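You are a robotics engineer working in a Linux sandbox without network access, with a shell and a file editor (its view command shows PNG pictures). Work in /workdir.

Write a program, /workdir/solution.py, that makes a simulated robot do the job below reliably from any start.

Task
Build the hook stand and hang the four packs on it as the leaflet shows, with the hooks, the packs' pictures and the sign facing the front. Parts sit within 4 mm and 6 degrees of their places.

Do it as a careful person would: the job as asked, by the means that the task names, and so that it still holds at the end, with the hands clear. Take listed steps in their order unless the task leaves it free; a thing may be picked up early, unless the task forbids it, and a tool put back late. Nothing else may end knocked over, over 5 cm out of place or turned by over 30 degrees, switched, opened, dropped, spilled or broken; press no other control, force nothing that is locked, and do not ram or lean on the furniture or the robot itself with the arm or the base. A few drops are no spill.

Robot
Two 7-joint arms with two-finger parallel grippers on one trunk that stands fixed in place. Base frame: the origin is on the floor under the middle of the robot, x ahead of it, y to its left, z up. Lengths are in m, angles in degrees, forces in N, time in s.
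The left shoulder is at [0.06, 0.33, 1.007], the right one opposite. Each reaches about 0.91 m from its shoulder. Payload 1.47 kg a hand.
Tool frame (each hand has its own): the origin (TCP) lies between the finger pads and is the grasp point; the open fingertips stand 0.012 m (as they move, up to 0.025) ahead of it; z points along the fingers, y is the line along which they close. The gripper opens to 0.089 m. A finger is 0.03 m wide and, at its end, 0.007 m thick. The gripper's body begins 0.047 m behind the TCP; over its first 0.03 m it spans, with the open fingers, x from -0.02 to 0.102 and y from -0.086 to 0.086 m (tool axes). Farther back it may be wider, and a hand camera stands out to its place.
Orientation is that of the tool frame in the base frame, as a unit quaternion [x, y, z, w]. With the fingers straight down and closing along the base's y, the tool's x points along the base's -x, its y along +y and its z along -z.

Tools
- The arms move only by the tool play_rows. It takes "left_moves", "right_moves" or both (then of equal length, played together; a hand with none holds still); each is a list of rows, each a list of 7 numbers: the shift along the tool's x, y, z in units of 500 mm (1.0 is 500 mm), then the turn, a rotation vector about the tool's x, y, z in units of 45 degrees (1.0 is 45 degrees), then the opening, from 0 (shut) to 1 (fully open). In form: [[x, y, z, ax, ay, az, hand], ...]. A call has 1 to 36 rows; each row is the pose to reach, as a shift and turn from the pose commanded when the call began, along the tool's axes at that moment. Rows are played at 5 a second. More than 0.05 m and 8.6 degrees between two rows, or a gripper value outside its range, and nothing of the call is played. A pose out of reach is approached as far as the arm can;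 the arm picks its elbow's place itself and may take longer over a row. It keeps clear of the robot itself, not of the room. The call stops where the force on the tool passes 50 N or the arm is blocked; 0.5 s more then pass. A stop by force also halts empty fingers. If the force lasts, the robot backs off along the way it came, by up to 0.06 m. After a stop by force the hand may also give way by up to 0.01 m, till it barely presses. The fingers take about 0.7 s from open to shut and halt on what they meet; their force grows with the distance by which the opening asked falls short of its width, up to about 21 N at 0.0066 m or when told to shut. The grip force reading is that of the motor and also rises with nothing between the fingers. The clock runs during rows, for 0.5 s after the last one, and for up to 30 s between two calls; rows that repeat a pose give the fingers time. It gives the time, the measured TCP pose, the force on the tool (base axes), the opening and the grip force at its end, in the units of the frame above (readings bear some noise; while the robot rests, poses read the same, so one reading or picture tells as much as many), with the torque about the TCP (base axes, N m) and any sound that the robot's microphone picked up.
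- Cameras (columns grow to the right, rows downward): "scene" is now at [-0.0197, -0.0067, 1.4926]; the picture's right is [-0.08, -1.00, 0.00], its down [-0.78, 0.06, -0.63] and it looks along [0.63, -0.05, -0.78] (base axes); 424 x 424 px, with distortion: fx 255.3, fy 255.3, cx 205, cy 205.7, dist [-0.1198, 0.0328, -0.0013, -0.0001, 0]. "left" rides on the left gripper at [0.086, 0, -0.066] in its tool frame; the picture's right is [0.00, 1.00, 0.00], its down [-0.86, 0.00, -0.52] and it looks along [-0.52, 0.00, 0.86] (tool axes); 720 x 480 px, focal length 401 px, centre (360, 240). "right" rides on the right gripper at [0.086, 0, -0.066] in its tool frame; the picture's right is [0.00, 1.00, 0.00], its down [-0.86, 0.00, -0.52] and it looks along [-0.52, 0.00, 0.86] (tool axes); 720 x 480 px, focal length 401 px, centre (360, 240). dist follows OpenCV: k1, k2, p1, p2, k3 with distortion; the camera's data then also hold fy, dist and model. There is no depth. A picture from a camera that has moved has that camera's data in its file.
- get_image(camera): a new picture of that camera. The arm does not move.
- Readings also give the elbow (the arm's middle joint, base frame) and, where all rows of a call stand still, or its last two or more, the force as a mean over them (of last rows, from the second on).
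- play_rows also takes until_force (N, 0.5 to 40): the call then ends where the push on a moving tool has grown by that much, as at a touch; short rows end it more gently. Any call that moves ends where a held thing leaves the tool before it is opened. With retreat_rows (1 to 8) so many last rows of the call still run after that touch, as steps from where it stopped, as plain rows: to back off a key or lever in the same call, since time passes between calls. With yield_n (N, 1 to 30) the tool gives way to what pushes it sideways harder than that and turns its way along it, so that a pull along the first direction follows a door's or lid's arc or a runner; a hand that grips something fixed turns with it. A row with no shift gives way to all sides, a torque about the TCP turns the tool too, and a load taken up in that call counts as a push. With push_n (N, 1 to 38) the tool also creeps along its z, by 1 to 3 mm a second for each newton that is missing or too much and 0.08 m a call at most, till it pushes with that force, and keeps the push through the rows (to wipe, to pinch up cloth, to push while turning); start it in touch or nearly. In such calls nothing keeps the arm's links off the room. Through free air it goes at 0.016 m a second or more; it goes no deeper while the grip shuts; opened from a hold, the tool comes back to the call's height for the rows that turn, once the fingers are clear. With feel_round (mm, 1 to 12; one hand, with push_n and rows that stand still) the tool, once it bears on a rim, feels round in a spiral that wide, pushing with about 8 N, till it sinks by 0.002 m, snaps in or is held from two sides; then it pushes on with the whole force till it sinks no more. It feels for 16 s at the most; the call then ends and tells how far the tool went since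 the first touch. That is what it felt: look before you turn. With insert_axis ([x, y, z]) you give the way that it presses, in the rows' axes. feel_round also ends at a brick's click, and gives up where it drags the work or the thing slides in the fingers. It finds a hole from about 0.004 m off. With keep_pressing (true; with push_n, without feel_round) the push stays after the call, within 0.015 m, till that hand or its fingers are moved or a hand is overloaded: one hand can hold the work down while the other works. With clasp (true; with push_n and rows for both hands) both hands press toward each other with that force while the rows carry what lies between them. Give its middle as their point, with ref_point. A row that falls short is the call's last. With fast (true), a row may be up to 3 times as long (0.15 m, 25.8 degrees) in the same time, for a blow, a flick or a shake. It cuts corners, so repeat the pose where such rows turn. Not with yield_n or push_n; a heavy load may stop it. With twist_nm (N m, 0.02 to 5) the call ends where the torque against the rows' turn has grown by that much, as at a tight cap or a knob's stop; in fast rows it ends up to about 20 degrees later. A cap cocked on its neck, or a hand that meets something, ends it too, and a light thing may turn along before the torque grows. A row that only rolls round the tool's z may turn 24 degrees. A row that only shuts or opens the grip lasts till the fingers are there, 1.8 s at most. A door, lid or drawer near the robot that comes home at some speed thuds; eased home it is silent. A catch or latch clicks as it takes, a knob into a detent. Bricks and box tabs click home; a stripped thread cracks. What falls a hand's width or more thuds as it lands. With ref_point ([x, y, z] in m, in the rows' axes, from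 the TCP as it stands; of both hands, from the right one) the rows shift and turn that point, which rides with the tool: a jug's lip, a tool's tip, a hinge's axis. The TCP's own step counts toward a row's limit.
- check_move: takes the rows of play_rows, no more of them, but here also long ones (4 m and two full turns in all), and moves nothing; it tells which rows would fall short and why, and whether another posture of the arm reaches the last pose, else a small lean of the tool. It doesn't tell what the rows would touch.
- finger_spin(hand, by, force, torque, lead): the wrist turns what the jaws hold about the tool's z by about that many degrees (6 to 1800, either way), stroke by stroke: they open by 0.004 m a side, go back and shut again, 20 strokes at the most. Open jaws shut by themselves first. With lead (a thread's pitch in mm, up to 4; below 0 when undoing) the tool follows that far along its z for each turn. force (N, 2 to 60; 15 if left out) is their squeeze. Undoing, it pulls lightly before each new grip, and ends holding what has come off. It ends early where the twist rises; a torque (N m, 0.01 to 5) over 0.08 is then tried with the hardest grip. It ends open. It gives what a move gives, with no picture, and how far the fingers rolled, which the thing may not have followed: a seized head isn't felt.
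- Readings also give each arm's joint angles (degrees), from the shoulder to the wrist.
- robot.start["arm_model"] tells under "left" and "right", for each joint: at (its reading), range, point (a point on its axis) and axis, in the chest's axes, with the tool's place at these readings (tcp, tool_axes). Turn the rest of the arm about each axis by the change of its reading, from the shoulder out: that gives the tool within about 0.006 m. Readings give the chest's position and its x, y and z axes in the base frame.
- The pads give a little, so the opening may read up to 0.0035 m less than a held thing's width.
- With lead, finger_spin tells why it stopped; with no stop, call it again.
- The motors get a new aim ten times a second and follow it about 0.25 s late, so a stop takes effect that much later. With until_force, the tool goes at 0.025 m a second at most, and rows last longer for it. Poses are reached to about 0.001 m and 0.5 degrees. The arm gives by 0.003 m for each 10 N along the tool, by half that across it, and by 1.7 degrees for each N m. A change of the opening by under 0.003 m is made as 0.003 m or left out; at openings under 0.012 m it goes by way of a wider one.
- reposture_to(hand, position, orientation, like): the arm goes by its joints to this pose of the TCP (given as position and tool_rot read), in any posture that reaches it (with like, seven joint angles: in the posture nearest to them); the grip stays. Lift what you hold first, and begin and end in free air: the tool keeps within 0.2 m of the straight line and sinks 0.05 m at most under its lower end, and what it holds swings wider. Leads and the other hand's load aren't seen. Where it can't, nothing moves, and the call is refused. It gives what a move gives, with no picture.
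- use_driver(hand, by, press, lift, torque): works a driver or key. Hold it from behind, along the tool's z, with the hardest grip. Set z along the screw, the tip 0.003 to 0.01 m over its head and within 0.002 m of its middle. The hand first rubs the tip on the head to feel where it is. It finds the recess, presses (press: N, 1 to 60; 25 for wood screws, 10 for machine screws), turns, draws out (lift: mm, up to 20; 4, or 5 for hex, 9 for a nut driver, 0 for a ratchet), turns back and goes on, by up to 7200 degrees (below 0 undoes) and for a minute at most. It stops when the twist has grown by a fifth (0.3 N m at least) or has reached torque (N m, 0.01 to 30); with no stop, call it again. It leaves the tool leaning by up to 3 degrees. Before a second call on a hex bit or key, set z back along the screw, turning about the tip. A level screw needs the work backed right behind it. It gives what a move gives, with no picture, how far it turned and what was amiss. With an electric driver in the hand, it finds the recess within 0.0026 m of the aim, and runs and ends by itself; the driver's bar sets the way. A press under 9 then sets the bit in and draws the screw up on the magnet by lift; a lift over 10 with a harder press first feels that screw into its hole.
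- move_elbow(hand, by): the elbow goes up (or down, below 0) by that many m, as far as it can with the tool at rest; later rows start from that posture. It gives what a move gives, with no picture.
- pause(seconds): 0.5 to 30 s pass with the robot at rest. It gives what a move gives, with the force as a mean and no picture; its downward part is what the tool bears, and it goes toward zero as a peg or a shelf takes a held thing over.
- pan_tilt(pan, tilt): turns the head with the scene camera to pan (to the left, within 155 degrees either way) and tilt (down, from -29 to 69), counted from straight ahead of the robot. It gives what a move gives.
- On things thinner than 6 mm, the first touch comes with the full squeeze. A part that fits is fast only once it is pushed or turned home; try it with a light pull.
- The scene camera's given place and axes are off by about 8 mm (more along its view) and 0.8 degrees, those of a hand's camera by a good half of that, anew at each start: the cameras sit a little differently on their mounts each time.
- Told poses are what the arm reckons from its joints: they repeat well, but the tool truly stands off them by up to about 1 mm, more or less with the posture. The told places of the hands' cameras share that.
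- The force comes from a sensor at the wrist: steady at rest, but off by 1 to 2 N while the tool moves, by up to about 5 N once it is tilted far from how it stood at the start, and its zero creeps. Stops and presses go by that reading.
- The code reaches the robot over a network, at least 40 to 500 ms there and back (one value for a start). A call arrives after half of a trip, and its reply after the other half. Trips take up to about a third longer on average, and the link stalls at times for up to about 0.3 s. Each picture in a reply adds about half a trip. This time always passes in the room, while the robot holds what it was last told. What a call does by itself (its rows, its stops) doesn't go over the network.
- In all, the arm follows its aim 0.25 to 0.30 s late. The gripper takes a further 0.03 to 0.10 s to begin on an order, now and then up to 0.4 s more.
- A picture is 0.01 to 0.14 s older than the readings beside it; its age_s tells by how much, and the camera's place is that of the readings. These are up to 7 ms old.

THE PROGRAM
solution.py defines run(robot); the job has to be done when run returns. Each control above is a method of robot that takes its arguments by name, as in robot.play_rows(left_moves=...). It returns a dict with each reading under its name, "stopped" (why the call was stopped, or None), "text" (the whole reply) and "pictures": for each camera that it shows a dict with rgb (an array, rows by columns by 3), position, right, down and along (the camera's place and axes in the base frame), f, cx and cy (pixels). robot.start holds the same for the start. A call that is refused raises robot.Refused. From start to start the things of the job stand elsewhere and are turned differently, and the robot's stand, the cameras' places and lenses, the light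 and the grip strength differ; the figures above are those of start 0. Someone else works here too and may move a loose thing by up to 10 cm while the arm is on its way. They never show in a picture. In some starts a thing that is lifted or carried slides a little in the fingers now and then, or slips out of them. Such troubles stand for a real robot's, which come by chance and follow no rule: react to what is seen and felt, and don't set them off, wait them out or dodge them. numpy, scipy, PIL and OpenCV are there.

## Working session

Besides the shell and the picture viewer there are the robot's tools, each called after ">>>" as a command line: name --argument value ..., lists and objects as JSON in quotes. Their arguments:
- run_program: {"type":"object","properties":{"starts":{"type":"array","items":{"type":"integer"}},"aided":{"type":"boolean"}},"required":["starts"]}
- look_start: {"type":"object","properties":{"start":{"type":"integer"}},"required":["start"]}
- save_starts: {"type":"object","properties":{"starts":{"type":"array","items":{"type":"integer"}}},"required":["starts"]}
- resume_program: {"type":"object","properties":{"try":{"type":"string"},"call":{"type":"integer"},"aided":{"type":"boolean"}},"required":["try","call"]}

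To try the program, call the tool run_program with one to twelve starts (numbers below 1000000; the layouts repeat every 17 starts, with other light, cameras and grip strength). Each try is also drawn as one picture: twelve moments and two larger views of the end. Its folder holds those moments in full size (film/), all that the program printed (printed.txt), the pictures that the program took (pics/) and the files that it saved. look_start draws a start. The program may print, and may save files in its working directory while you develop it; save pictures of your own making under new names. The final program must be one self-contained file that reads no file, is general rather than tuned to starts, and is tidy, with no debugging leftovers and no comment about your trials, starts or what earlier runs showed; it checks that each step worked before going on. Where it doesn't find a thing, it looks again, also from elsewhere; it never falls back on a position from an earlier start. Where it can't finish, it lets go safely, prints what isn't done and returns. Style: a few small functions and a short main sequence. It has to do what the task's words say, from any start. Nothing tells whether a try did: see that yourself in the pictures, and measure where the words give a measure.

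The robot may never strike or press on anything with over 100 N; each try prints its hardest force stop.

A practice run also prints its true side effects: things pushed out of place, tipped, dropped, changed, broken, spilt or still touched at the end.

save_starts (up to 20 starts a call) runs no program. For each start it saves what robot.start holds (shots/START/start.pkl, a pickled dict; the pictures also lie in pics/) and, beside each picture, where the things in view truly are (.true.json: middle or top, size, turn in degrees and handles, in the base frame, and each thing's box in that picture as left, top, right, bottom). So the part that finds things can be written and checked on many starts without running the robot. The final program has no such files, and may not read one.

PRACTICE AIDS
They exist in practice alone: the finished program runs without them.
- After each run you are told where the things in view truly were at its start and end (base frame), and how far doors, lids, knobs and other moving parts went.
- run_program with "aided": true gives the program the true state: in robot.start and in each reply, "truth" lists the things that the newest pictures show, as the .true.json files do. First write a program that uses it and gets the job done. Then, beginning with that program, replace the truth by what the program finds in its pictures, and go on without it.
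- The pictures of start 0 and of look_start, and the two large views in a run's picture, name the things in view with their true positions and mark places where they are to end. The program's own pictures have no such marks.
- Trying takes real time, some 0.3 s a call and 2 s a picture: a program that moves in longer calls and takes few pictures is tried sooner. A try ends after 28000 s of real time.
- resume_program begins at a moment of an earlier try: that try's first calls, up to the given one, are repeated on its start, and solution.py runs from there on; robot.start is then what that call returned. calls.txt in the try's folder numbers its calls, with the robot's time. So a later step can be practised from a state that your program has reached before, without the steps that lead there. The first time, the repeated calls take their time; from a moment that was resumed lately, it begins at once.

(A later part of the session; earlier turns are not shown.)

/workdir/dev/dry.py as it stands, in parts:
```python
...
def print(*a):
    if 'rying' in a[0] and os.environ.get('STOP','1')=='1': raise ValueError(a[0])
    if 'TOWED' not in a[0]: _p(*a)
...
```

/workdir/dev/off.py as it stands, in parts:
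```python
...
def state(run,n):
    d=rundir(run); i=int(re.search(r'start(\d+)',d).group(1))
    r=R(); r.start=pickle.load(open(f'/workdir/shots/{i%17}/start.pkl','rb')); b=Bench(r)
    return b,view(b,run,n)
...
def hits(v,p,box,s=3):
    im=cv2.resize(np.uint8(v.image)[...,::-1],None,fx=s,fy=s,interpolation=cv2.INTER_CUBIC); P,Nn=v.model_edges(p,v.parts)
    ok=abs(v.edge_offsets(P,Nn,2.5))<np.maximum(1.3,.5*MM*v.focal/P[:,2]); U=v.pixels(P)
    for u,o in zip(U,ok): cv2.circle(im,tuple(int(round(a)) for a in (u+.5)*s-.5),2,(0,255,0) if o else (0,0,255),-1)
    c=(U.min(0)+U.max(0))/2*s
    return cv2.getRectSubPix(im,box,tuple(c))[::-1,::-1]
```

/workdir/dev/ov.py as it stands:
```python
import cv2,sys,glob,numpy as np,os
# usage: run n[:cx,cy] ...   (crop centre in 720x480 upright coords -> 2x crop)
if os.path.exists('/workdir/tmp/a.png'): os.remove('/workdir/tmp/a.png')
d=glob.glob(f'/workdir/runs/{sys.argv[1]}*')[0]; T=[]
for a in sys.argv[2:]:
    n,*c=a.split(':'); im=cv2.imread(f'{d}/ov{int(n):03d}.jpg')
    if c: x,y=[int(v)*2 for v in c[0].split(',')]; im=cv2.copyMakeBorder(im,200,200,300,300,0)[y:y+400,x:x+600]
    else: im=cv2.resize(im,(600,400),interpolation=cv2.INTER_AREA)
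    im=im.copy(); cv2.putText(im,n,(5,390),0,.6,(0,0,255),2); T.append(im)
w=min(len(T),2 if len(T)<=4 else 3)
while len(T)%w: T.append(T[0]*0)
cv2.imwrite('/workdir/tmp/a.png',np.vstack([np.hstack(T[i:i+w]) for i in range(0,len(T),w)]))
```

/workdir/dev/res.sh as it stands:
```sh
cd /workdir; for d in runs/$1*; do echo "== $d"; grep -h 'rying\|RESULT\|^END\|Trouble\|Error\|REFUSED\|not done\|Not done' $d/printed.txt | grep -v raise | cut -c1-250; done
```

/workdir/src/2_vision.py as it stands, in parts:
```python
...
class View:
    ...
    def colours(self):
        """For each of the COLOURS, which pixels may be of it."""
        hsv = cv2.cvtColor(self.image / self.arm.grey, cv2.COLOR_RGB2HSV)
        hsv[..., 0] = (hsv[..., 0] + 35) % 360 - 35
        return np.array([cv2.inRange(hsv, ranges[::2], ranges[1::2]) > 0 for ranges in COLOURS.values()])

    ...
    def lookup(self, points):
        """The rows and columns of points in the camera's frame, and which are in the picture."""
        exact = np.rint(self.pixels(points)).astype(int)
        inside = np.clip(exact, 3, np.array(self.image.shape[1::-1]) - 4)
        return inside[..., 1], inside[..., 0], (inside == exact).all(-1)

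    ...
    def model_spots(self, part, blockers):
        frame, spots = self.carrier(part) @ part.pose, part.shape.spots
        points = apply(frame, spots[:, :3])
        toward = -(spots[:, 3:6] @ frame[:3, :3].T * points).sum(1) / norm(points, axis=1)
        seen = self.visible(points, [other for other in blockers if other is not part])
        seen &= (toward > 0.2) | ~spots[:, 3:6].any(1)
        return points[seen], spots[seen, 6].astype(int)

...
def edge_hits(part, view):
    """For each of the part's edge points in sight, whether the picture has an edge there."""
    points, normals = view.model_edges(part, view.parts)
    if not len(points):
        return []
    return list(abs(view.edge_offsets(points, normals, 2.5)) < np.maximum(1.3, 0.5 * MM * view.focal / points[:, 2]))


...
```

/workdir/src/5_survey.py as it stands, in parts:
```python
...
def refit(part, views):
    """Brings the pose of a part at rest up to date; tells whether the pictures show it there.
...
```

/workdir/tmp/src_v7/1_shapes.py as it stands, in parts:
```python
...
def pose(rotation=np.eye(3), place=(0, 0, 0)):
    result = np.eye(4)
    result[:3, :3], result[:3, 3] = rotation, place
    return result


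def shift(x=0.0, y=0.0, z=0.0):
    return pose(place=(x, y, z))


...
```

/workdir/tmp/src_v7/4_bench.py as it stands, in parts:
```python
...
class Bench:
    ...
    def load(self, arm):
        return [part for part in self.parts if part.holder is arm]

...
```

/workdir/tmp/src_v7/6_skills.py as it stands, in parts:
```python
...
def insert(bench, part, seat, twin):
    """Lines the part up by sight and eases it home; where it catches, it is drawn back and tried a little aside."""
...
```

View /workdir/tmp/a.png

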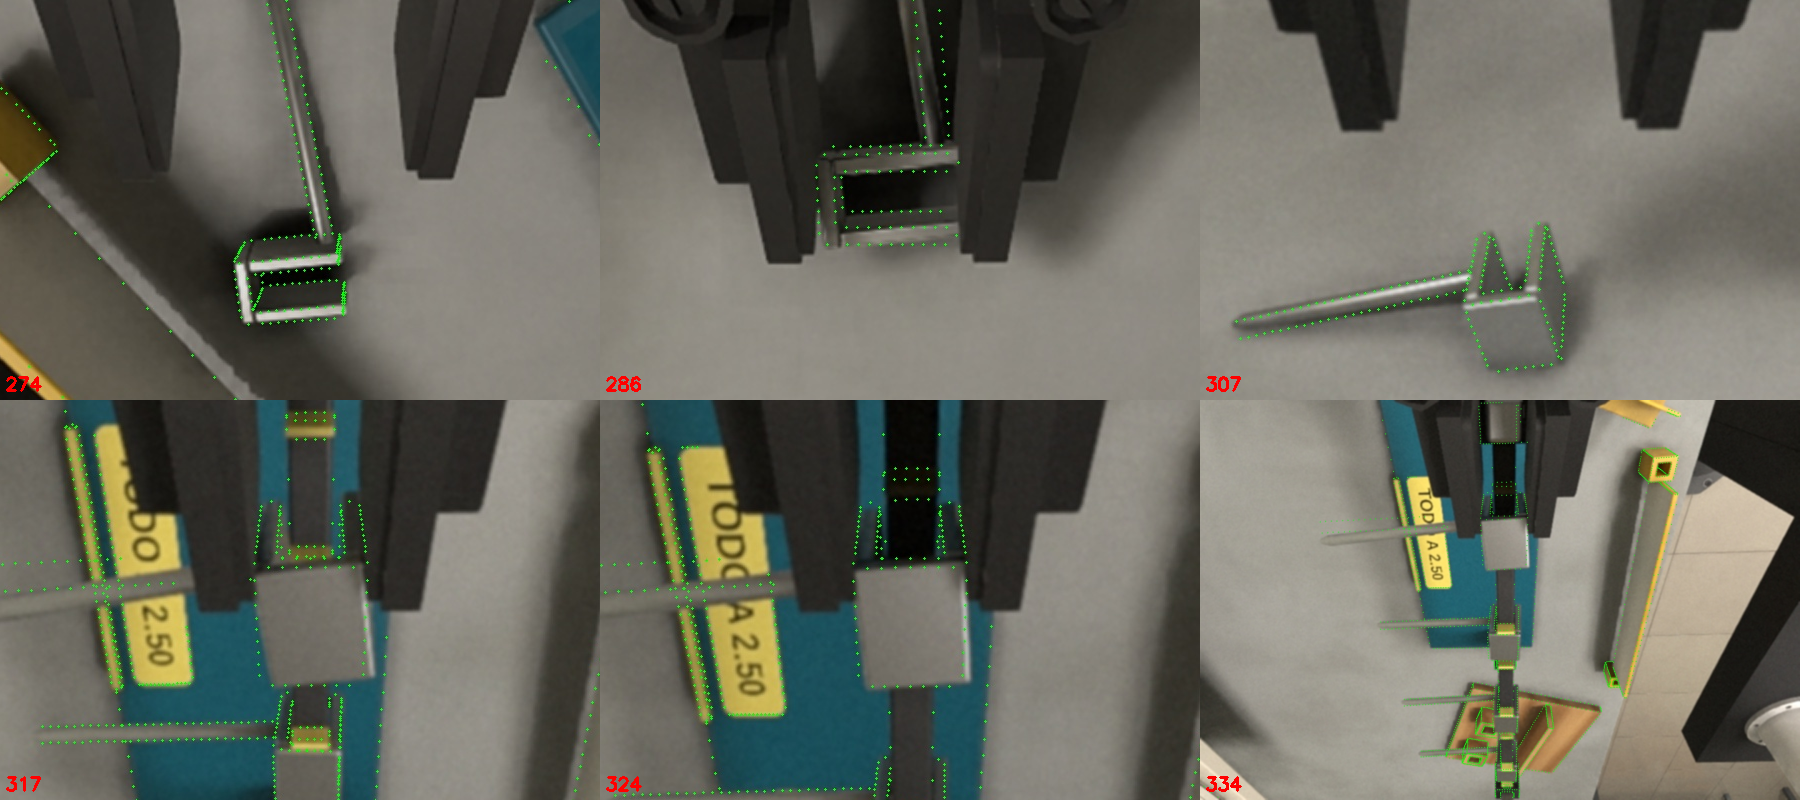

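```bash
cd /workdir && n=$(grep -n "^#540 PLAN" runs/026_start60/printed.txt | cut -d: -f1); sed -n "$n,\$p" runs/026_start60/printed.txt | grep "track\|misfit\|fit hook" | head -12 | sed 's/  */ /g' | cut -c1-135; grep -A12 "PLAN hook" runs/02[0-6]*/printed.txt | grep "PLAN hook" | grep -v "cost 0.0" | sed 's/printed.txt//; s/  */ /g; s/runs.//' | cut -c1-120; grep -n -B12 "slid too far" runs/026_start62/printed.txt | grep -v "fit base\|fit hook" | head -24 | sed 's/  */ /g' | cut -c1-150
```

```text
 v544 fit hook 1 moved [-0.1 -0.7 0.4][-0. 0. 0.] agree 0.69 err [-2.7 -0.7 0.6] yaw 0.0 tilt 90.0/90 
 v552 track hook 1 moved [0.4 0.2 2.1][ 0.1 -10.1 0. ] agree 0.80 err [ 0.2 1.9 -0.5] yaw 0.2 tilt 10.0/0 
 v555 track hook 1 moved [ 0. -0. 0.1][ 0. -0. -0.] agree 0.85 err [-0.1 2.1 -0.3] yaw 0.2 tilt 0.1/10 
 v559 track hook 1 moved [0. 0. 0.][ 0. -0. -0.] agree 0.96 err [-0.6 2.5 -0.4] yaw 0.2 tilt 0.1/10 
 misfit hook 1 6.8 0.3deg [ 3.3 -0. 5.9]
 v562 track hook 1 moved [ 0.1 -0.2 0. ][ 0. -0.2 -0. ] agree 0.88 err [-0.1 2.9 -0.2] yaw -0.4 tilt 0.3/10 
 v565 track hook 1 moved [-0. -0.1 0.1][ 0. 0.1 -0. ] agree 0.84 err [-0.1 1.7 -0. ] yaw -0.4 tilt 0.4/10 
 v569 track hook 1 moved [-0. -0. 0.][ 0. -0. -0.] agree 0.91 err [ 0. 2.5 -0.3] yaw -0.4 tilt 0.3/10 
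 misfit hook 1 9.0 0.3deg [1.6 0. 8.9]
 v572 track hook 1 moved [0. 0. 0.][ 0. -0. 0.] agree 0.86 err [0. 2. 0.] yaw 0.1 tilt 0.3/10 
 v575 track hook 1 moved [0. 0. 0.][0. 0. 0.] agree 0.88 err [0.1 2.7 0.1] yaw 0.1 tilt 0.2/10 
 v579 track hook 1 moved [ 0. -0. 0.][ 0. -0. -0.] agree 0.94 err [-0.4 2.1 -0.2] yaw 0.1 tilt 0.3/10 
021_start16/:#242 PLAN hook 2 left w 18 at [ -0. -24.5 11.6] tilt -38 cam [-0. 0.6 0.8] cost 2.2 cpu 96
021_start16/:#264 PLAN hook 2 left w 18 at [ -0. -24.5 11.6] tilt -38 cam [-0. 0.6 0.8] cost 2.2 cpu 103
021_start16/:#286 PLAN hook 2 left w 18 at [ -0. -24.5 11.6] tilt -36 cam [-0. 0.6 0.8] cost 2.2 cpu 108
021_start16/:#307 PLAN hook 2 left w 18 at [ -0. -24.5 11.6] tilt -36 cam [-0. 0.6 0.8] cost 2.2 cpu 114
021_start16/:#330 PLAN hook 2 left w 18 at [ -0. -24.5 11.6] tilt -35 cam [-0. 0.6 0.8] cost 2.2 cpu 119
021_start16/:#352 PLAN hook 2 left w 18 at [ -0. -20.7 8.4] tilt -35 cam [-0. 0.6 0.8] cost 1.7 cpu 125
021_start16/:#375 PLAN hook 2 left w 18 at [ -0. -20.7 8.4] tilt -37 cam [-0. 0.6 0.8] cost 1.7 cpu 131
022_start16/:#248 PLAN hook 4 left w 15 at [-6.1 0. 12.9] tilt -20 cam [-0.9 0. -0.3] cost 0.8 cpu 102
023_start26/:#1051 PLAN hook 3 right w 18 at [ -0. -20.5 17.7] tilt 60 cam [-0. -0.9 -0.5] cost 3.3 cpu 2728
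023_start26/:#1785 PLAN hook 3 right w 18 at [ 0. 25.7 3.5] tilt 53 cam [-0. -0.5 0.9] cost 1.2 cpu 5844
023_start26/:#2429 PLAN hook 4 left w 15 at [22.6 0. 15.1] tilt 41 cam [-0.8 0. 0.6] cost 2.3 cpu 8411
023_start26/:#2858 PLAN hook 2 right w 15 at [-28.1 0. 8.5] tilt -29 cam [0.5 0. 0.9] cost 1.7 cpu 9721
023_start28/:#395 PLAN hook 1 left w 15 at [-6.5 0. 15. ] tilt 3 cam [-1. 0. -0.] cost 0.7 cpu 405
023_start28/:#500 PLAN hook 1 left w 15 at [ 2.2 0. 20.6] tilt -7 cam [-1. 0. -0.2] cost 1.2 cpu 584
023_start28/:#563 PLAN hook 1 left w 15 at [-2.2 0. 20.6] tilt 9 cam [-1. 0. 0.2] cost 2.8 cpu 719
023_start28/:#596 PLAN hook 1 left w 15 at [-4.3 0. 14.6] tilt -6 cam [-1. 0. -0.2] cost 0.7 cpu 760
023_start28/:#629 PLAN hook 1 left w 15 at [-2. 0. 19.5] tilt -17 cam [-0.9 0. -0.3] cost 1.0 cpu 800
024_start22/:#303 PLAN hook 1 left w 15 at [ 3.1 0. 13.7] tilt 10 cam [-1. 0. 0.2] cost 0.8 cpu 124
025_start22/:#308 PLAN hook 1 left w 15 at [ 3.1 0. 13.7] tilt 10 cam [-1. 0. 0.2] cost 0.8 cpu 113
025_start22/:#336 PLAN hook 1 left w 15 at [ 3.1 0. 13.7] tilt 9 cam [-1. 0. 0.2] cost 0.8 cpu 118
025_start45/:#548 PLAN hook 4 left w 18 at [ 0. -3.7 15.6] tilt -6 cam [-0. 1. -0.2] cost 0.7 cpu 380
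025_start50/:#253 PLAN hook 4 left w 15 at [-6.1 0. 12.9] tilt -20 cam [-0.9 0. -0.3] cost 0.8 cpu 107
025_start50/:#282 PLAN hook 4 left w 15 at [-6.1 0. 12.9] tilt 20 cam [0.9 0. 0.3] cost 0.8 cpu 111
026_start60/:#267 PLAN hook 1 left w 23 at [-21. -19.1 -8.6] tilt 55 cam [-0.8 0.6 -0. ] cost 2.6 cpu 52
026_start60/:#301 PLAN hook 1 right w 15 at [-30. 0. -1.5] tilt -18 cam [0.3 0. 0.9] cost 3.1 cpu 56
026_start60/:#540 PLAN hook 1 right w 15 at [-22.6 0. 9.1] tilt 50 cam [-0.8 0. -0.6] cost 0.8 cpu 84
026_start60/:#703 PLAN hook 1 right w 15 at [-22.6 0. 9.1] tilt 50 cam [-0.8 0. -0.6] cost 0.8 cpu 100
026_start67/:#252 PLAN hook 4 left w 15 at [-10.8 0. 14.6] tilt 10 cam [1. 0. 0.2] cost 0.7 cpu 44
283- v326 best yellow pack 1 0.28 [533.2 -72.2 879.5] err [-4.8 0.8 -6.5] yaw 0.4 tilt 0.4/9 cpu 52
284- v326 best yellow pack 1 0.32 [533.5 -72.4 879.7] err [-4.5 0.6 -6.3] yaw 0.4 tilt 0.4/9 cpu 52
285- v326 track yellow pack moved [ 0. -0. 0.][ 0. -0. 0.] agree 0.14 err [-0.7 0.5 -7.1] yaw 0.4 tilt 0.4/9 UNSEEN 
286- misfit yellow pack 28.0 0.3deg [ -0.1 -27.7 5.2]
287- #327 play_rows right {'until_force': 10} f [0.3 0.3 0.2] w 39.6 T [-5. 4. 1.] 
290- v329 best yellow pack 1 0.23 [522.2 -70.9 879.2] err [ 0.2 0.1 -7.8] yaw 0.4 tilt 1.0/10 cpu 52
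291- v329 best yellow pack 1 0.43 [522. -71.1 880.9] err [ 0. -0.1 -6.1] yaw 0.4 tilt 10.6/10 cpu 53
292- v329 best yellow pack 1 0.43 [522. -71.1 881. ] err [ 0. -0.1 -6. ] yaw 0.4 tilt 10.4/10 cpu 53
293- v329 track yellow pack moved [-0. 0. -0.][ 0. -0. 0.] agree 0.18 err [-0.6 0.2 -7.4] yaw 0.4 tilt 0.2/10 UNSEEN 
294- #330 play_rows right {'until_force': 10} f [0.5 0.2 0.3] w 39.6 T [-4. 8. 1.] 
295:Trying again: the yellow pack has slid too far in the fingers.
--
309- v346 best yellow pack 1 0.34 [508.1 -68.8 882.5] err [ 1.1 0.2 -5.5] yaw 0.4 tilt 2.0/9 cpu 55
310- v346 best yellow pack 1 0.49 [507.1 -68.7 883.2] err [ 0.1 0.3 -4.8] yaw 0.5 tilt 4.2/9 cpu 55
311- v346 best yellow pack 1 0.48 [507.1 -68.8 883.3] err [ 0.1 0.2 -4.7] yaw 0.5 tilt 4.2/9 cpu 56
312- v346 track yellow pack moved [-0. 4. 2.7][4.5 0.1 0. ] agree 0.49 err [ 0.1 0.3 -4.8] yaw 0.5 tilt 4.2/9 
313- #347 play_rows right {'until_force': 8} f [0.3 0.3 0.3] w 39.6 T [-5. 4. 1.] 
316- v349 best yellow pack 1 0.35 [527.2 -70.4 879. ] err [-0.8 0.6 -5. ] yaw 0.6 tilt 0.5/5 cpu 56
317- v349 best yellow pack 1 0.38 [524.2 -70.2 878.9] err [-3.8 0.8 -5.1] yaw 0.5 tilt 6.5/5 cpu 56
318- v349 track yellow pack moved [0. 0. 0.][0. 0. 0.] agree 0.35 err [-0.2 0.7 -4.8] yaw 0.6 tilt 0.2/5 UNSEEN 
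319- #350 play_rows right {'until_force': 10} f [0.3 0.3 0.3] w 39.6 T [-5. 4. 1.] 
320:Trying again: the yellow pack has slid too far in the fingers.
--
396- v410 best yellow pack 1 0.23 [535.1 -71.7 881. ] err [ 0.1 0.3 -9. ] yaw -0.3 tilt 1.1/5 cpu 68
```

```bash
cd /workdir && sed -n 266,283p runs/026_start62/printed.txt | grep -v "fit base" | sed 's/play_rows //; s/until_force/uf/; s/  */ /g' | cut -c1-150; sed -n 383,396p runs/026_start62/printed.txt | grep -v "fit base" | sed 's/play_rows //; s/until_force/uf/; s/  */ /g' | cut -c1-150; python3 dev/ov.py 026_start60 552:340,170 559:340,170; cp tmp/a.png tmp/b.png; python3 dev/ov.py 026_start62 322 326; python3 -c "
import cv2,numpy as np; cv2.imwrite('tmp/a.png',np.vstack([cv2.imread('tmp/b.png'),cv2.imread('tmp/a.png')]))"
```

```text
 #317 right {'uf': 10} f [0.3 0.1 0.2] w 39.6 T [-1. 5. 0.] 
 v319 fit hook 3 moved [ 0.1 -0.2 0.1][ 0.3 -0.2 -0.1] agree 0.96 err [ 0.2 -0.4 -0.5] yaw 0.1 tilt 3.2/1 
 v319 best yellow pack 1 0.49 [522.3 -70.1 880.4] err [ 0.3 -0.1 -7.6] yaw 0.2 tilt 0.4/2 cpu 50
 v319 best yellow pack 1 0.48 [522.2 -70.1 880.3] err [ 0.2 -0.1 -7.7] yaw 0.3 tilt 0.5/2 cpu 51
 v319 track yellow pack moved [-0. 0.2 -0. ][ 0.1 0. -0. ] agree 0.50 err [ 0.4 -0.2 -7.6] yaw 0.2 tilt 0.3/2 
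 #320 right {'uf': 8} f [0.1 0. 0.1] w 39.6 T [1. 1. 0.] 
 v322 fit hook 3 moved [-0.1 -0.3 -0. ][0.8 0.1 0.1] agree 0.96 err [-0.1 -0.3 -0.9] yaw 0.2 tilt 4.0/1 
 v322 best yellow pack 1 0.44 [527.2 -71.1 879.5] err [ 0.2 0.9 -7.5] yaw 0.2 tilt 0.7/2 cpu 51
 v322 best yellow pack 1 0.44 [527.1 -71.2 879.2] err [ 0.1 0.8 -7.8] yaw 0.2 tilt 1.3/2 cpu 51
 v322 track yellow pack moved [-0. -0. 0.1][0. 0. 0.] agree 0.47 err [ 0.2 0.8 -7.3] yaw 0.2 tilt 0.3/2 
 #323 right {'uf': 8} f [-0.1 0.3 -0.1] w 39.6 T [-4. 0. 1.] 
 #324 right {'uf': 5} f [0.2 0.2 0.1] w 39.6 T [-3. 7. 1.] stopped in row 6 (right hand): the force on the tool changed by as much as was asked; the 
 v326 fit hook 3 moved [0.2 0.5 0.3][-0.1 0.3 0.3] agree 1.00 err [ 0.4 0.3 -0.6] yaw 0.5 tilt 3.9/1 
 v326 best yellow pack 1 0.14 [537.1 -72.5 879.3] err [-0.9 0.5 -6.7] yaw 0.4 tilt 0.5/9 cpu 51
 v326 best yellow pack 1 0.28 [533.2 -72.2 879.5] err [-4.8 0.8 -6.5] yaw 0.4 tilt 0.4/9 cpu 52
 v403 best yellow pack 1 0.49 [521.6 -69.4 881.8] err [ -1.4 0.6 -10.2] yaw -0.3 tilt 1.2/2 cpu 67
 v403 best yellow pack 1 0.48 [521.6 -69.4 882.1] err [-1.4 0.6 -9.9] yaw -0.3 tilt 1.6/2 cpu 68
 v403 track yellow pack moved [-0.1 -1. 0.4][-0.9 0.1 0. ] agree 0.49 err [ -1.4 0.6 -10.2] yaw -0.3 tilt 1.2/2 
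 #404 right {'uf': 8} f [0.5 0.3 0.4] w 39.6 T [-5. 7. 1.] 
 v406 fit hook 3 moved [ 0.2 -0.2 -0. ][-0. -0. -0.] agree 0.95 err [0.4 0.3 0.4] yaw 0.0 tilt 1.6/1 
 v406 best yellow pack 1 0.52 [529.1 -70.8 881. ] err [ -0.9 0.2 -10. ] yaw -0.3 tilt 0.6/1 cpu 68
 v406 best yellow pack 1 0.54 [529.2 -70.8 880.9] err [ -0.8 0.2 -10.1] yaw -0.3 tilt 0.4/1 cpu 68
 v406 track yellow pack moved [-0. 0. 0.][-0. 0. 0.] agree 0.54 err [ -0.9 0.2 -10.2] yaw -0.3 tilt 0.4/1 
 #407 right {'uf': 8} f [0.6 0.3 0.5] w 39.6 T [-4. 8. 1.] 
 #408 right {'uf': 5} f [0.2 0.5 0. ] w 39.6 T [-8. 6. 2.] stopped in row 4 (right hand): the force on the tool changed by as much as was asked; the 
 v410 fit hook 3 moved [ 0.1 -0.1 0.3][ 0.6 0.4 -0. ] agree 0.97 err [ 0.3 0.3 -0.6] yaw -0.0 tilt 2.1/1 
 v410 best yellow pack 1 0.23 [535.1 -71.7 881. ] err [ 0.1 0.3 -9. ] yaw -0.3 tilt 1.1/5 cpu 68
```

View /workdir/tmp/a.png

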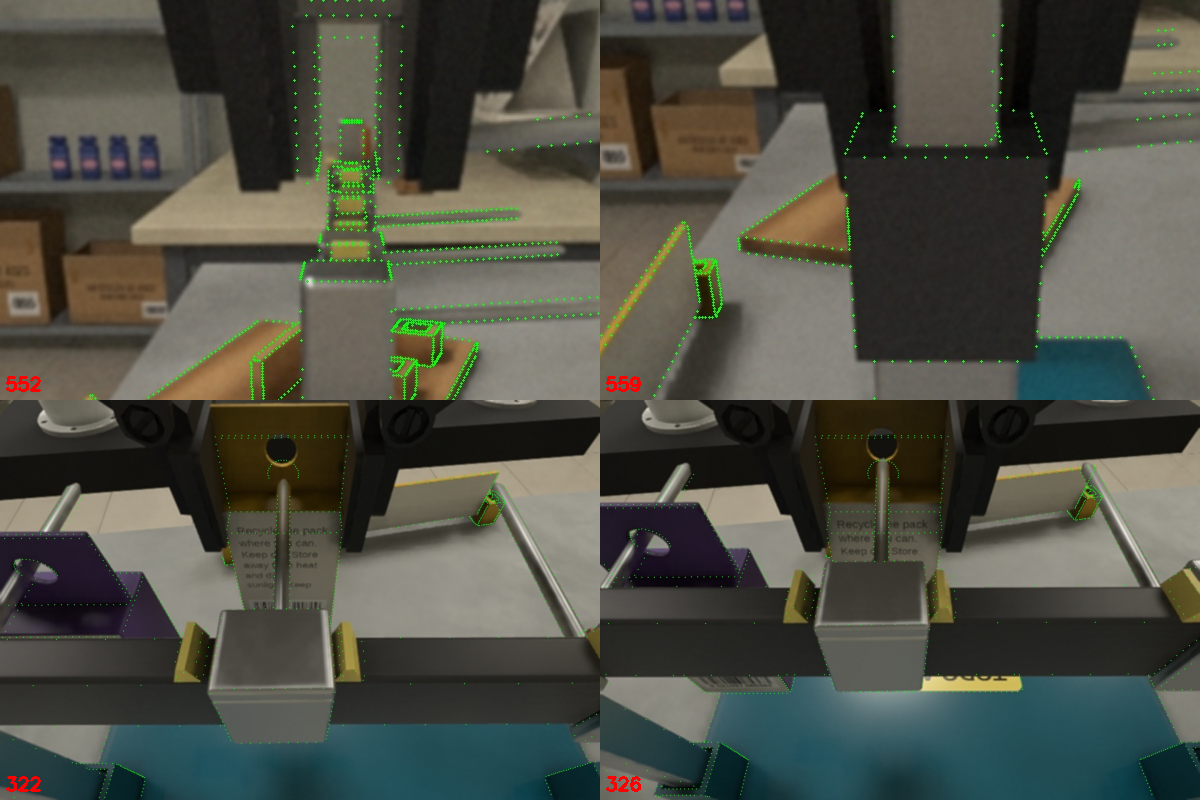

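```bash
cd /workdir && sed -n 263,266p runs/026_start62/printed.txt | sed 's/  */ /g' | cut -c1-150; sed -n '321,383p' runs/026_start62/printed.txt | grep -v "fit base\|best\|fit hook\|fit post\|fit cross\|fit purp" | sed 's/play_rows //; s/until_force/uf/; s/  */ /g' | cut -c1-140; grep "track" runs/026_start62/printed.txt | grep -v yellow | awk '{print}' | grep -v "moved \[ *-\?0\.[0-9]* *-\?0\.[0-9]* *-\?0\.[0-9]* *\]" | sed 's/  */ /g' | cut -c1-130; sed -n '312,319p' runs/026_start62/calls.txt | cut -c1-120
```

```text
 v316 best yellow pack 1 0.50 [535.4 -71.8 882. ] err [ 0.4 0.2 -8. ] yaw -0.1 tilt 5.6/6 cpu 50
 v316 track yellow pack moved [-0.2 3.6 2.6][3.6 0.1 0. ] agree 0.50 err [ 0.5 0.2 -7.4] yaw -0.2 tilt 3.6/6 
 misfit yellow pack 30.5 3.8deg [ -0. -26. 8.8]
 #317 play_rows right {'until_force': 10} f [0.3 0.1 0.2] w 39.6 T [-1. 5. 0.] 
#352 LOCATE base
 #360 located, moved [ 1. -0.9 -0.5][-0. 0. 0.] err [-0.2 -1. 0.3] yaw 0.5 tilt 0.2/0
 v364 track yellow pack moved [ 0.1 -0. 0.1][ 0. -0. -0.] agree 0.48 err [ 0.3 0.9 -5.4] yaw -0.1 tilt 0.1/5 
 #365 right {'uf': 4} f [0.2 0.5 0.3] w 39.6 T [-8. 3. 2.] 
 v369 fit yellow pack moved [0.6 5. 0.3][-0. -0. -1.1] agree 0.94 err [ 0.2 -0.1 0.8] yaw -0.1 tilt 0.0/0 
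#369 PLAN yellow pack right w 40 at [-0. -0. 81.9] tilt -0 cam [-0. 1. 0.] cost 0.0 cpu 63
 v374 fit yellow pack moved [ 0.1 -0.2 0.1][ 0. -0. -0.] agree 0.96 err [-0. -0.2 0.9] yaw -0.1 tilt 0.0/0 
 #376 right {'uf': 5} f [0.4 0.2 0.3] w 54.0 T [-3. 5. 1.] 
 #378 right {'uf': 10} f [ 0.5 -0.2 0.1] w 39.6 T [3. 7. 1.] 
 v383 track yellow pack moved [ 0.2 -0.2 0.2][ 0. -0.1 -0. ] agree 0.86 err [-0.2 -0.2 0.3] yaw -0.5 tilt 0.3/0 
 #384 right {'uf': 8} f [-0.2 0.3 -0.2] w 39.6 T [-4. -2. 1.] 
 v386 track yellow pack moved [ 0.2 -0.3 -0.6][ 0.4 -0.2 -0.1] agree 0.83 err [-0.4 0.1 -0.3] yaw -0.6 tilt 0.2/0 
 #387 right {'uf': 8} f [ 0. 0.1 -0.1] w 39.6 T [-1. -1. 1.] 
 #388 right {'uf': 5} f [0.4 0.3 0. ] w 39.6 T [-4. 6. 1.] 
 v390 track yellow pack moved [ 0.1 -0.2 -12.5][-0.3 -0.1 0. ] agree 0.74 err [ -0.5 0.5 -12.4] yaw -0.5 tilt 0.7/1 
 misfit yellow pack 12.1 0.5deg [ -0. -0.6 -12.1]
 #391 right {'uf': 10} f [0.1 0.2 0.4] w 39.6 T [-3. 2. 1.] 
 v393 track yellow pack moved [-0. -0.1 0.1][-0.1 -0. 0. ] agree 0.46 err [ -0.9 -0. -12. ] yaw 0.4 tilt 0.7/1 
 #394 right {'uf': 8} f [ 0. 0.4 -0.1] w 39.6 T [-6. -1. 0.] 
 v396 track yellow pack moved [ 0. -0.1 0. ][-0. -0. -0.] agree 0.53 err [ -0.3 0.8 -12.5] yaw 0.4 tilt 0.2/0 
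 #397 right {'uf': 8} f [0.2 0.4 0. ] w 39.6 T [-5. 3. 1.] 
 #398 right {'uf': 5} f [0.1 0.1 0.1] w 39.6 T [0. 6. 1.] stopped in row 4 (right hand): the force on the tool changed by as much as was ask
 v400 track yellow pack moved [-0.2 5.7 2. ][ 5.9 0.1 -0. ] agree 0.55 err [ 0.3 -0. -10.3] yaw -0.4 tilt 5.5/4 
 misfit yellow pack 30.5 5.7deg [ -1. -25. 6.7]
 #401 right {'uf': 10} f [0.5 0.7 1.1] w 39.6 T [-9. 4. 1.] 
 v58 track post 2* moved [-0. 3.2 0.4][ 0.9 0. -0. ] agree 0.84 err [-0.5 -0.8 0.3] yaw -0.4 tilt 0.6/0 [ 0.5 0.2 -0.4][-0. 0.1 0.
 v128 track cross bar* moved [-0.8 0. 1.1][-0. -0.3 -0. ] agree 0.85 err [-0. 0.7 0.8] yaw -0.2 tilt 0.4/0 [ 0.9 0.8 -0.7][-0. -0.
 v514 track red pack moved [-0. -1.4 0.6][-0.1 0.1 0. ] agree 0.97 err [-0.2 0.3 0.1] yaw -0.3 tilt 0.4/0 
 v555 track sign* moved [-1.7 0.4 1.7][0.1 0.1 0.3] agree 0.84 err [0. 1.5 1.1] yaw -0.0 tilt 0.3/0 [1.5 1.7 0.4][ 0.1 0. -0.2]
312 500.6 s get_image
313 502.2 s play_rows
314 503.9 s play_rows
315 505.1 s pause
316 505.4 s get_image
317 507.9 s play_rows
318 509.1 s pause
319 509.4 s get_image
```

```bash
cd /workdir && grep "v390\|v306 " runs/026_start62/printed.txt | sed 's/  */ /g' | cut -c1-130; cat > tmp/p1.py <<'EOF'
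import sys; sys.path.insert(0,'dev')
from off import *
b,v=state('026_start62/',390); p=b.load(v.arm)[0]; T=[]
refit(b.base,[v]); refit(b.hooks[2],[v])
def show():
    P,c=v.model_spots(p,v.parts); h=edge_hits(p,v); print(sum(h),len(h),c,v.colours[(c,*v.lookup(P)[:2])]*1,cv2.cvtColor(v.image/v.arm.grey,cv2.COLOR_RGB2HSV)[v.lookup(P)[:2]]*[1,100,100]); T.append(hits(v,p,(600,700)))
show(); p.pose=p.pose@shift(z=-.0125); show()
cv2.imwrite('tmp/a.png',np.hstack(T))
EOF
OMP_NUM_THREADS=1 timeout 500 python3 tmp/p1.py; cat tmp/h6.py
```

```text
 v306 fit base moved [-0.1 0.2 -0.1][-0. -0. -0.] agree 0.79 err [ 0.7 -0. 1.2] yaw 0.5 tilt 0.2/0 
 v306 fit hook 3 moved [ 0.1 0.8 -0.4][ 0.5 -0.2 0.3] agree 0.98 err [ 0.5 -0.3 -0.2] yaw -0.1 tilt 3.2/2 
 v306 best yellow pack 1 0.53 [535. -70.7 881.7] err [ 0. 0.3 -10.3] yaw -0.3 tilt 0.9/3 cpu 47
 v306 best yellow pack 1 0.55 [535.5 -70.7 880.9] err [ 0.5 0.3 -11.1] yaw -0.3 tilt 5.1/3 cpu 48
 v306 track yellow pack moved [-0. 1.4 2.6][1.3 0. 0. ] agree 0.53 err [ 0. 0.3 -10.3] yaw -0.3 tilt 0.9/3 
 v390 fit base moved [0.4 0.1 0.2][-0. -0. 0.] agree 0.75 err [ 0.6 -0.2 1.1] yaw 0.5 tilt 0.2/0 
 v390 fit hook 3 moved [ 0.1 -0.6 0.3][-0.4 -0. -0.6] agree 0.84 err [-0.2 -0.4 1.1] yaw -0.1 tilt 1.3/2 
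 v390 best yellow pack 1 0.56 [564.5 -75.5 876. ] err [-0.5 0.5 0. ] yaw -0.6 tilt 0.4/1 cpu 64
 v390 best yellow pack 1 0.69 [564.5 -75.5 863.6] err [ -0.5 0.5 -12.4] yaw -0.5 tilt 0.7/1 cpu 64
 v390 best yellow pack 1 0.69 [564.6 -75.6 863.7] err [ -0.4 0.4 -12.3] yaw -0.5 tilt 0.7/1 cpu 65
 v390 track yellow pack moved [ 0.1 -0.2 -12.5][-0.3 -0.1 0. ] agree 0.74 err [ -0.5 0.5 -12.4] yaw -0.5 tilt 0.7/1 
  v390 fit base moved [0.4 0.1 0.2][-0. -0.  0.] agree 0.75 err [ 0.6 -0.2  1.1] yaw 0.5 tilt 0.2/0 
  v390 fit hook 3 moved [ 0.1 -0.6  0.3][-0.4 -0.  -0.6] agree 0.84 err [-0.2 -0.4  1.1] yaw -0.1 tilt 1.3/2 
114 135 [4 4 0 0] [0 0 1 1] [[43.2 74.2 29.3]
 [43.7 75.3 28.9]
 [45.9 10.9 71.3]
 [43.6 10.6 72.2]]
72 101 [4 0 0 0 0] [1 1 1 1 1] [[47.1 39.9 32.1]
 [63.7  2.5 66.8]
 [43.9 10.6 72.3]
 [61.6  5.5 51.4]
 [45.8 11.3 62.2]]
import sys; sys.path.insert(0,'/workdir/dev')
from off import *
import collections
def new(part, views, directions, m1=0.02, m2=0.1):
    before = part.pose
    share = 0.8 * sum(len(view.model_edges(part, view.parts)[0]) for view in views) / len(part.shape.edges)
    best = S._best_fit(part, views, GRIPPED, [before]), part.pose
    if best[0] < 0.85:
        score = S._best_fit(part, views, SLID, [before], share)
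        best = (score, part.pose if score > best[0] + m1 else best[1]) if score > best[0] else best
        part.pose = best[1]
    while best[0] < 0.85 and (score := S._best_fit(part, views, SLID, slips(part, directions), share)) > best[0] + m2:
        best = score, part.pose
    part.pose = best[1] if best[0] > SEEN else before
    return best[0] > SEEN
R=collections.defaultdict(list); b=None; t0=time.time(); rng=np.random.default_rng(0)
for d in sorted(glob.glob(f'/workdir/runs/{sys.argv[1]}')):
    run=d.split('/')[-1]+'/'; log=open(d+'/printed.txt').read()
    for block in log.split('PLAN ')[1:]:
        ev=re.findall(r'v(\d+) track (hook \d|\w+ pack) moved \[(.*?)\]\[(.*?)\].*err \[(.*?)\] yaw \S+ tilt (\S+)/(\S+)',block)
        if not ev or time.time()-t0>420 or sys.argv[2] not in ev[0][1]: continue
        if np.abs(np.array((ev[0][2]+' '+ev[0][3]).split(),float)).max()>1.5: print('real?',run,ev[0]); continue
        n0,nm=int(ev[0][0]),ev[0][1]
        if b is None: b,v=state(run,n0)
        v=view(b,run,n0); p=[p for p in b.parts if p.name==nm][0]; p0=p.pose
        for e in ev:
            v=view(b,run,int(e[0])); down=DOWN@v.tool[:3,:3]*(1,0,1)
            cases=[('none',np.eye(4)),('small',shift(rng.normal(0,.6*MM),rng.normal(0,.2*MM),rng.normal(0,.5*MM)))]
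            if e is ev[0]: cases+=[('slide',shift(*-rng.uniform(.003,.012)*down)),('turn',nudge(np.radians([0,0,0,0,rng.choice([-1,1])*rng.uniform(3,8),0]),pivot(p)))]
            for case,T in cases:
                for name,f in (('old',S._track),('new',new),('new.1',lambda *a:new(*a,m1=.1))):
                    p.pose=T@p0; f(p,[v],[DOWN]); dm=norm(apply(p.pose,p.shape.middle)-apply(p0,p.shape.middle))*1000
                    R[case,name].append((dm,apart(p.pose,p0)[1]))
for k,v in sorted(R.items()):
    A=np.array(v); print(k,len(A),'mm',np.percentile(A[:,0],[50,90,100]),'deg',np.percentile(A[:,1],[50,90,100]),'bad',((A[:,0]>2.5)|(A[:,1]>3)).sum())
```

View /workdir/tmp/a.png

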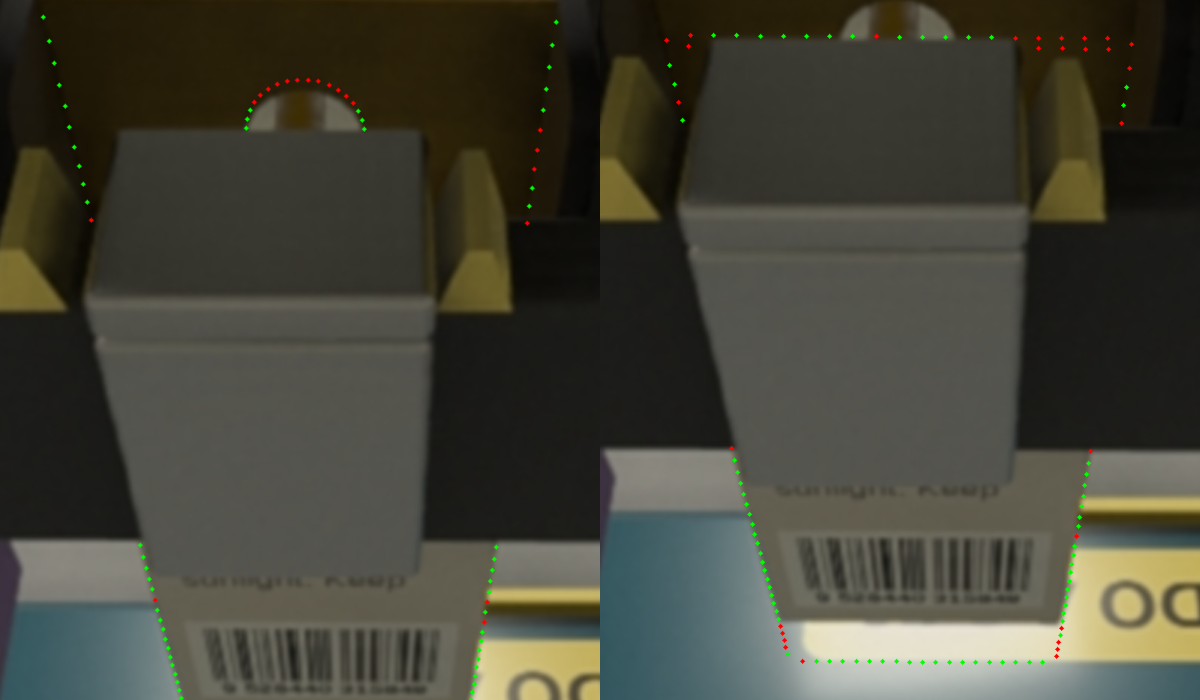

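```bash
cd /workdir && grep "PLAN [a-z]* pack\|PLAN cross\|PLAN post\|PLAN sign" runs/02[3-6]*/printed.txt | grep -v "cost 0.0" | sed 's/printed.txt//; s/  */ /g; s/runs.//; s/cpu.*//' | cut -c1-120; grep -h "PLAN yellow\|located.*90" runs/026_start51/printed.txt | sed 's/  */ /g' | cut -c1-130; grep -h -A14 "sign has slipped" runs/026_start59/printed.txt | grep -v best | sed 's/  */ /g' | cut -c1-130
```

```text
023_start26/:#530 PLAN cross bar left w 8 at [-107.9 0. 29.5] tilt -10 cam [-1. 0. -0.2] cost 0.7 
024_start26/:#108 PLAN cross bar left w 8 at [-107.9 0. 29.5] tilt -10 cam [-1. 0. -0.2] cost 0.7 
024_start26/:#319 PLAN yellow pack left w 40 at [-0. -1.7 81.7] tilt -10 cam [-0. -1. -0.2] cost 0.8 
024_start29/:#410 PLAN purple pack right w 40 at [-0. -0. 81.9] tilt 0 cam [-0. -1. -0.] cost 1.6 
025_start35/:#32 PLAN cross bar left w 8 at [66. 0. 29.8] tilt 0 cam [-1. 0. -0.] cost 0.4 
025_start44/:#32 PLAN cross bar left w 8 at [-0. 0. 29.8] tilt 0 cam [-1. 0. -0.] cost 0.8 
025_start50/:#380 PLAN red pack right w 40 at [-0. -3.4 81.3] tilt 20 cam [-0. 0.9 0.3] cost 1.6 
026_start51/:#636 PLAN yellow pack right w 24 at [-20.6 0. 47.5] tilt 20 cam [-0.3 0. 0.9] cost 2.0 
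026_start51/:#673 PLAN yellow pack right w 24 at [-15.9 0. 60.8] tilt -20 cam [0.3 0. 0.9] cost 2.3 
026_start52/:#32 PLAN cross bar left w 8 at [66. 0. 29.8] tilt -0 cam [-1. 0. -0.] cost 0.4 
026_start54/:#443 PLAN purple pack right w 40 at [-0. -0. 81.9] tilt 0 cam [-0. 1. 0.] cost 0.8 
026_start60/:#112 PLAN cross bar left w 8 at [-107.9 0. 29.5] tilt -10 cam [-1. 0. -0.2] cost 0.7 
026_start63/:#380 PLAN purple pack right w 40 at [-0. -0. 81.9] tilt 0 cam [-0. -1. -0.] cost 1.6 
026_start67/:#351 PLAN red pack right w 40 at [-0. -3.4 81.3] tilt 20 cam [-0. 0.9 0.3] cost 1.6 
#222 PLAN yellow pack right w 40 at [-0. -0. 81.9] tilt 0 cam [-0. 1. 0.] cost 0.0 cpu 324
#598 PLAN yellow pack right w 40 at [ 0. 1.7 81.7] tilt 10 cam [-0. -1. 0.2] cost 0.0 cpu 367
 #636 located, moved [ 80.4 -76.6 -174.7][ 25.6 86.8 -26.8] err [-0.4 0.7 -1.1] yaw 74.1 tilt 89.9/90
#636 PLAN yellow pack right w 24 at [-20.6 0. 47.5] tilt 20 cam [-0.3 0. 0.9] cost 2.0 cpu 377
 #673 located, moved [100.3 13.3 -7.7][-10.2 0.3 1.4] err [ 1.2 -0.8 0.1] yaw 94.7 tilt 90.0/90
#673 PLAN yellow pack right w 24 at [-15.9 0. 60.8] tilt -20 cam [0.3 0. 0.9] cost 2.3 cpu 385
#691 PLAN yellow pack right w 40 at [-0. -0. 81.9] tilt 0 cam [-0. -1. -0.] cost 0.0 cpu 387
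Trying again: the sign has slipped out of the fingers.
#42 LOCATE base
 #50 located, moved [ 0.3 -0.1 -0.1][-0.1 0.1 -0. ] err [0.2 0.8 0.1] yaw -0.4 tilt 0.2/0
#50 LOCATE sign
 #58 located, moved [ -1.4 3.7 -49.6][ 0.4 -0. -4.4] err [-0.1 0.8 0.6] yaw 0.3 tilt 0.3/0
#58 PLAN sign left w 4 at [ 1.1 0. 48.5] tilt 10 cam [-1. 0. 0.2] cost 0.0 cpu 28
 v62 fit sign moved [-0. 1. -0.][-0. 0. 0.] agree 0.94 err [0.9 0.7 0.5] yaw 0.3 tilt 0.3/0 
 #64 play_rows left {'until_force': 5} f [ 0.1 -0.2 0.3] w 18.1 T [3. 3. 1.] 
 #66 play_rows left {'until_force': 10} f [ 0.2 -0.2 -0.4] w 4.0 T [2. 4. 0.] 
 #70 play_rows left {'until_force': 4} f [ 0.5 -0.8 0.4] w 4.0 T [12. -7. 2.] stopped in row 14 (left hand): the force on the tool
 v74 fit sign moved [0.1 0.3 0. ][-0. -0. -0.1] agree 1.00 err [-1.5 0.8 0. ] yaw -0.1 tilt 0.0/0 
#74 PLAN cross bar right w 8 at [ 2.9 0. 29.5] tilt -10 cam [ 1. 0. -0.2] cost 0.0 cpu 33
```

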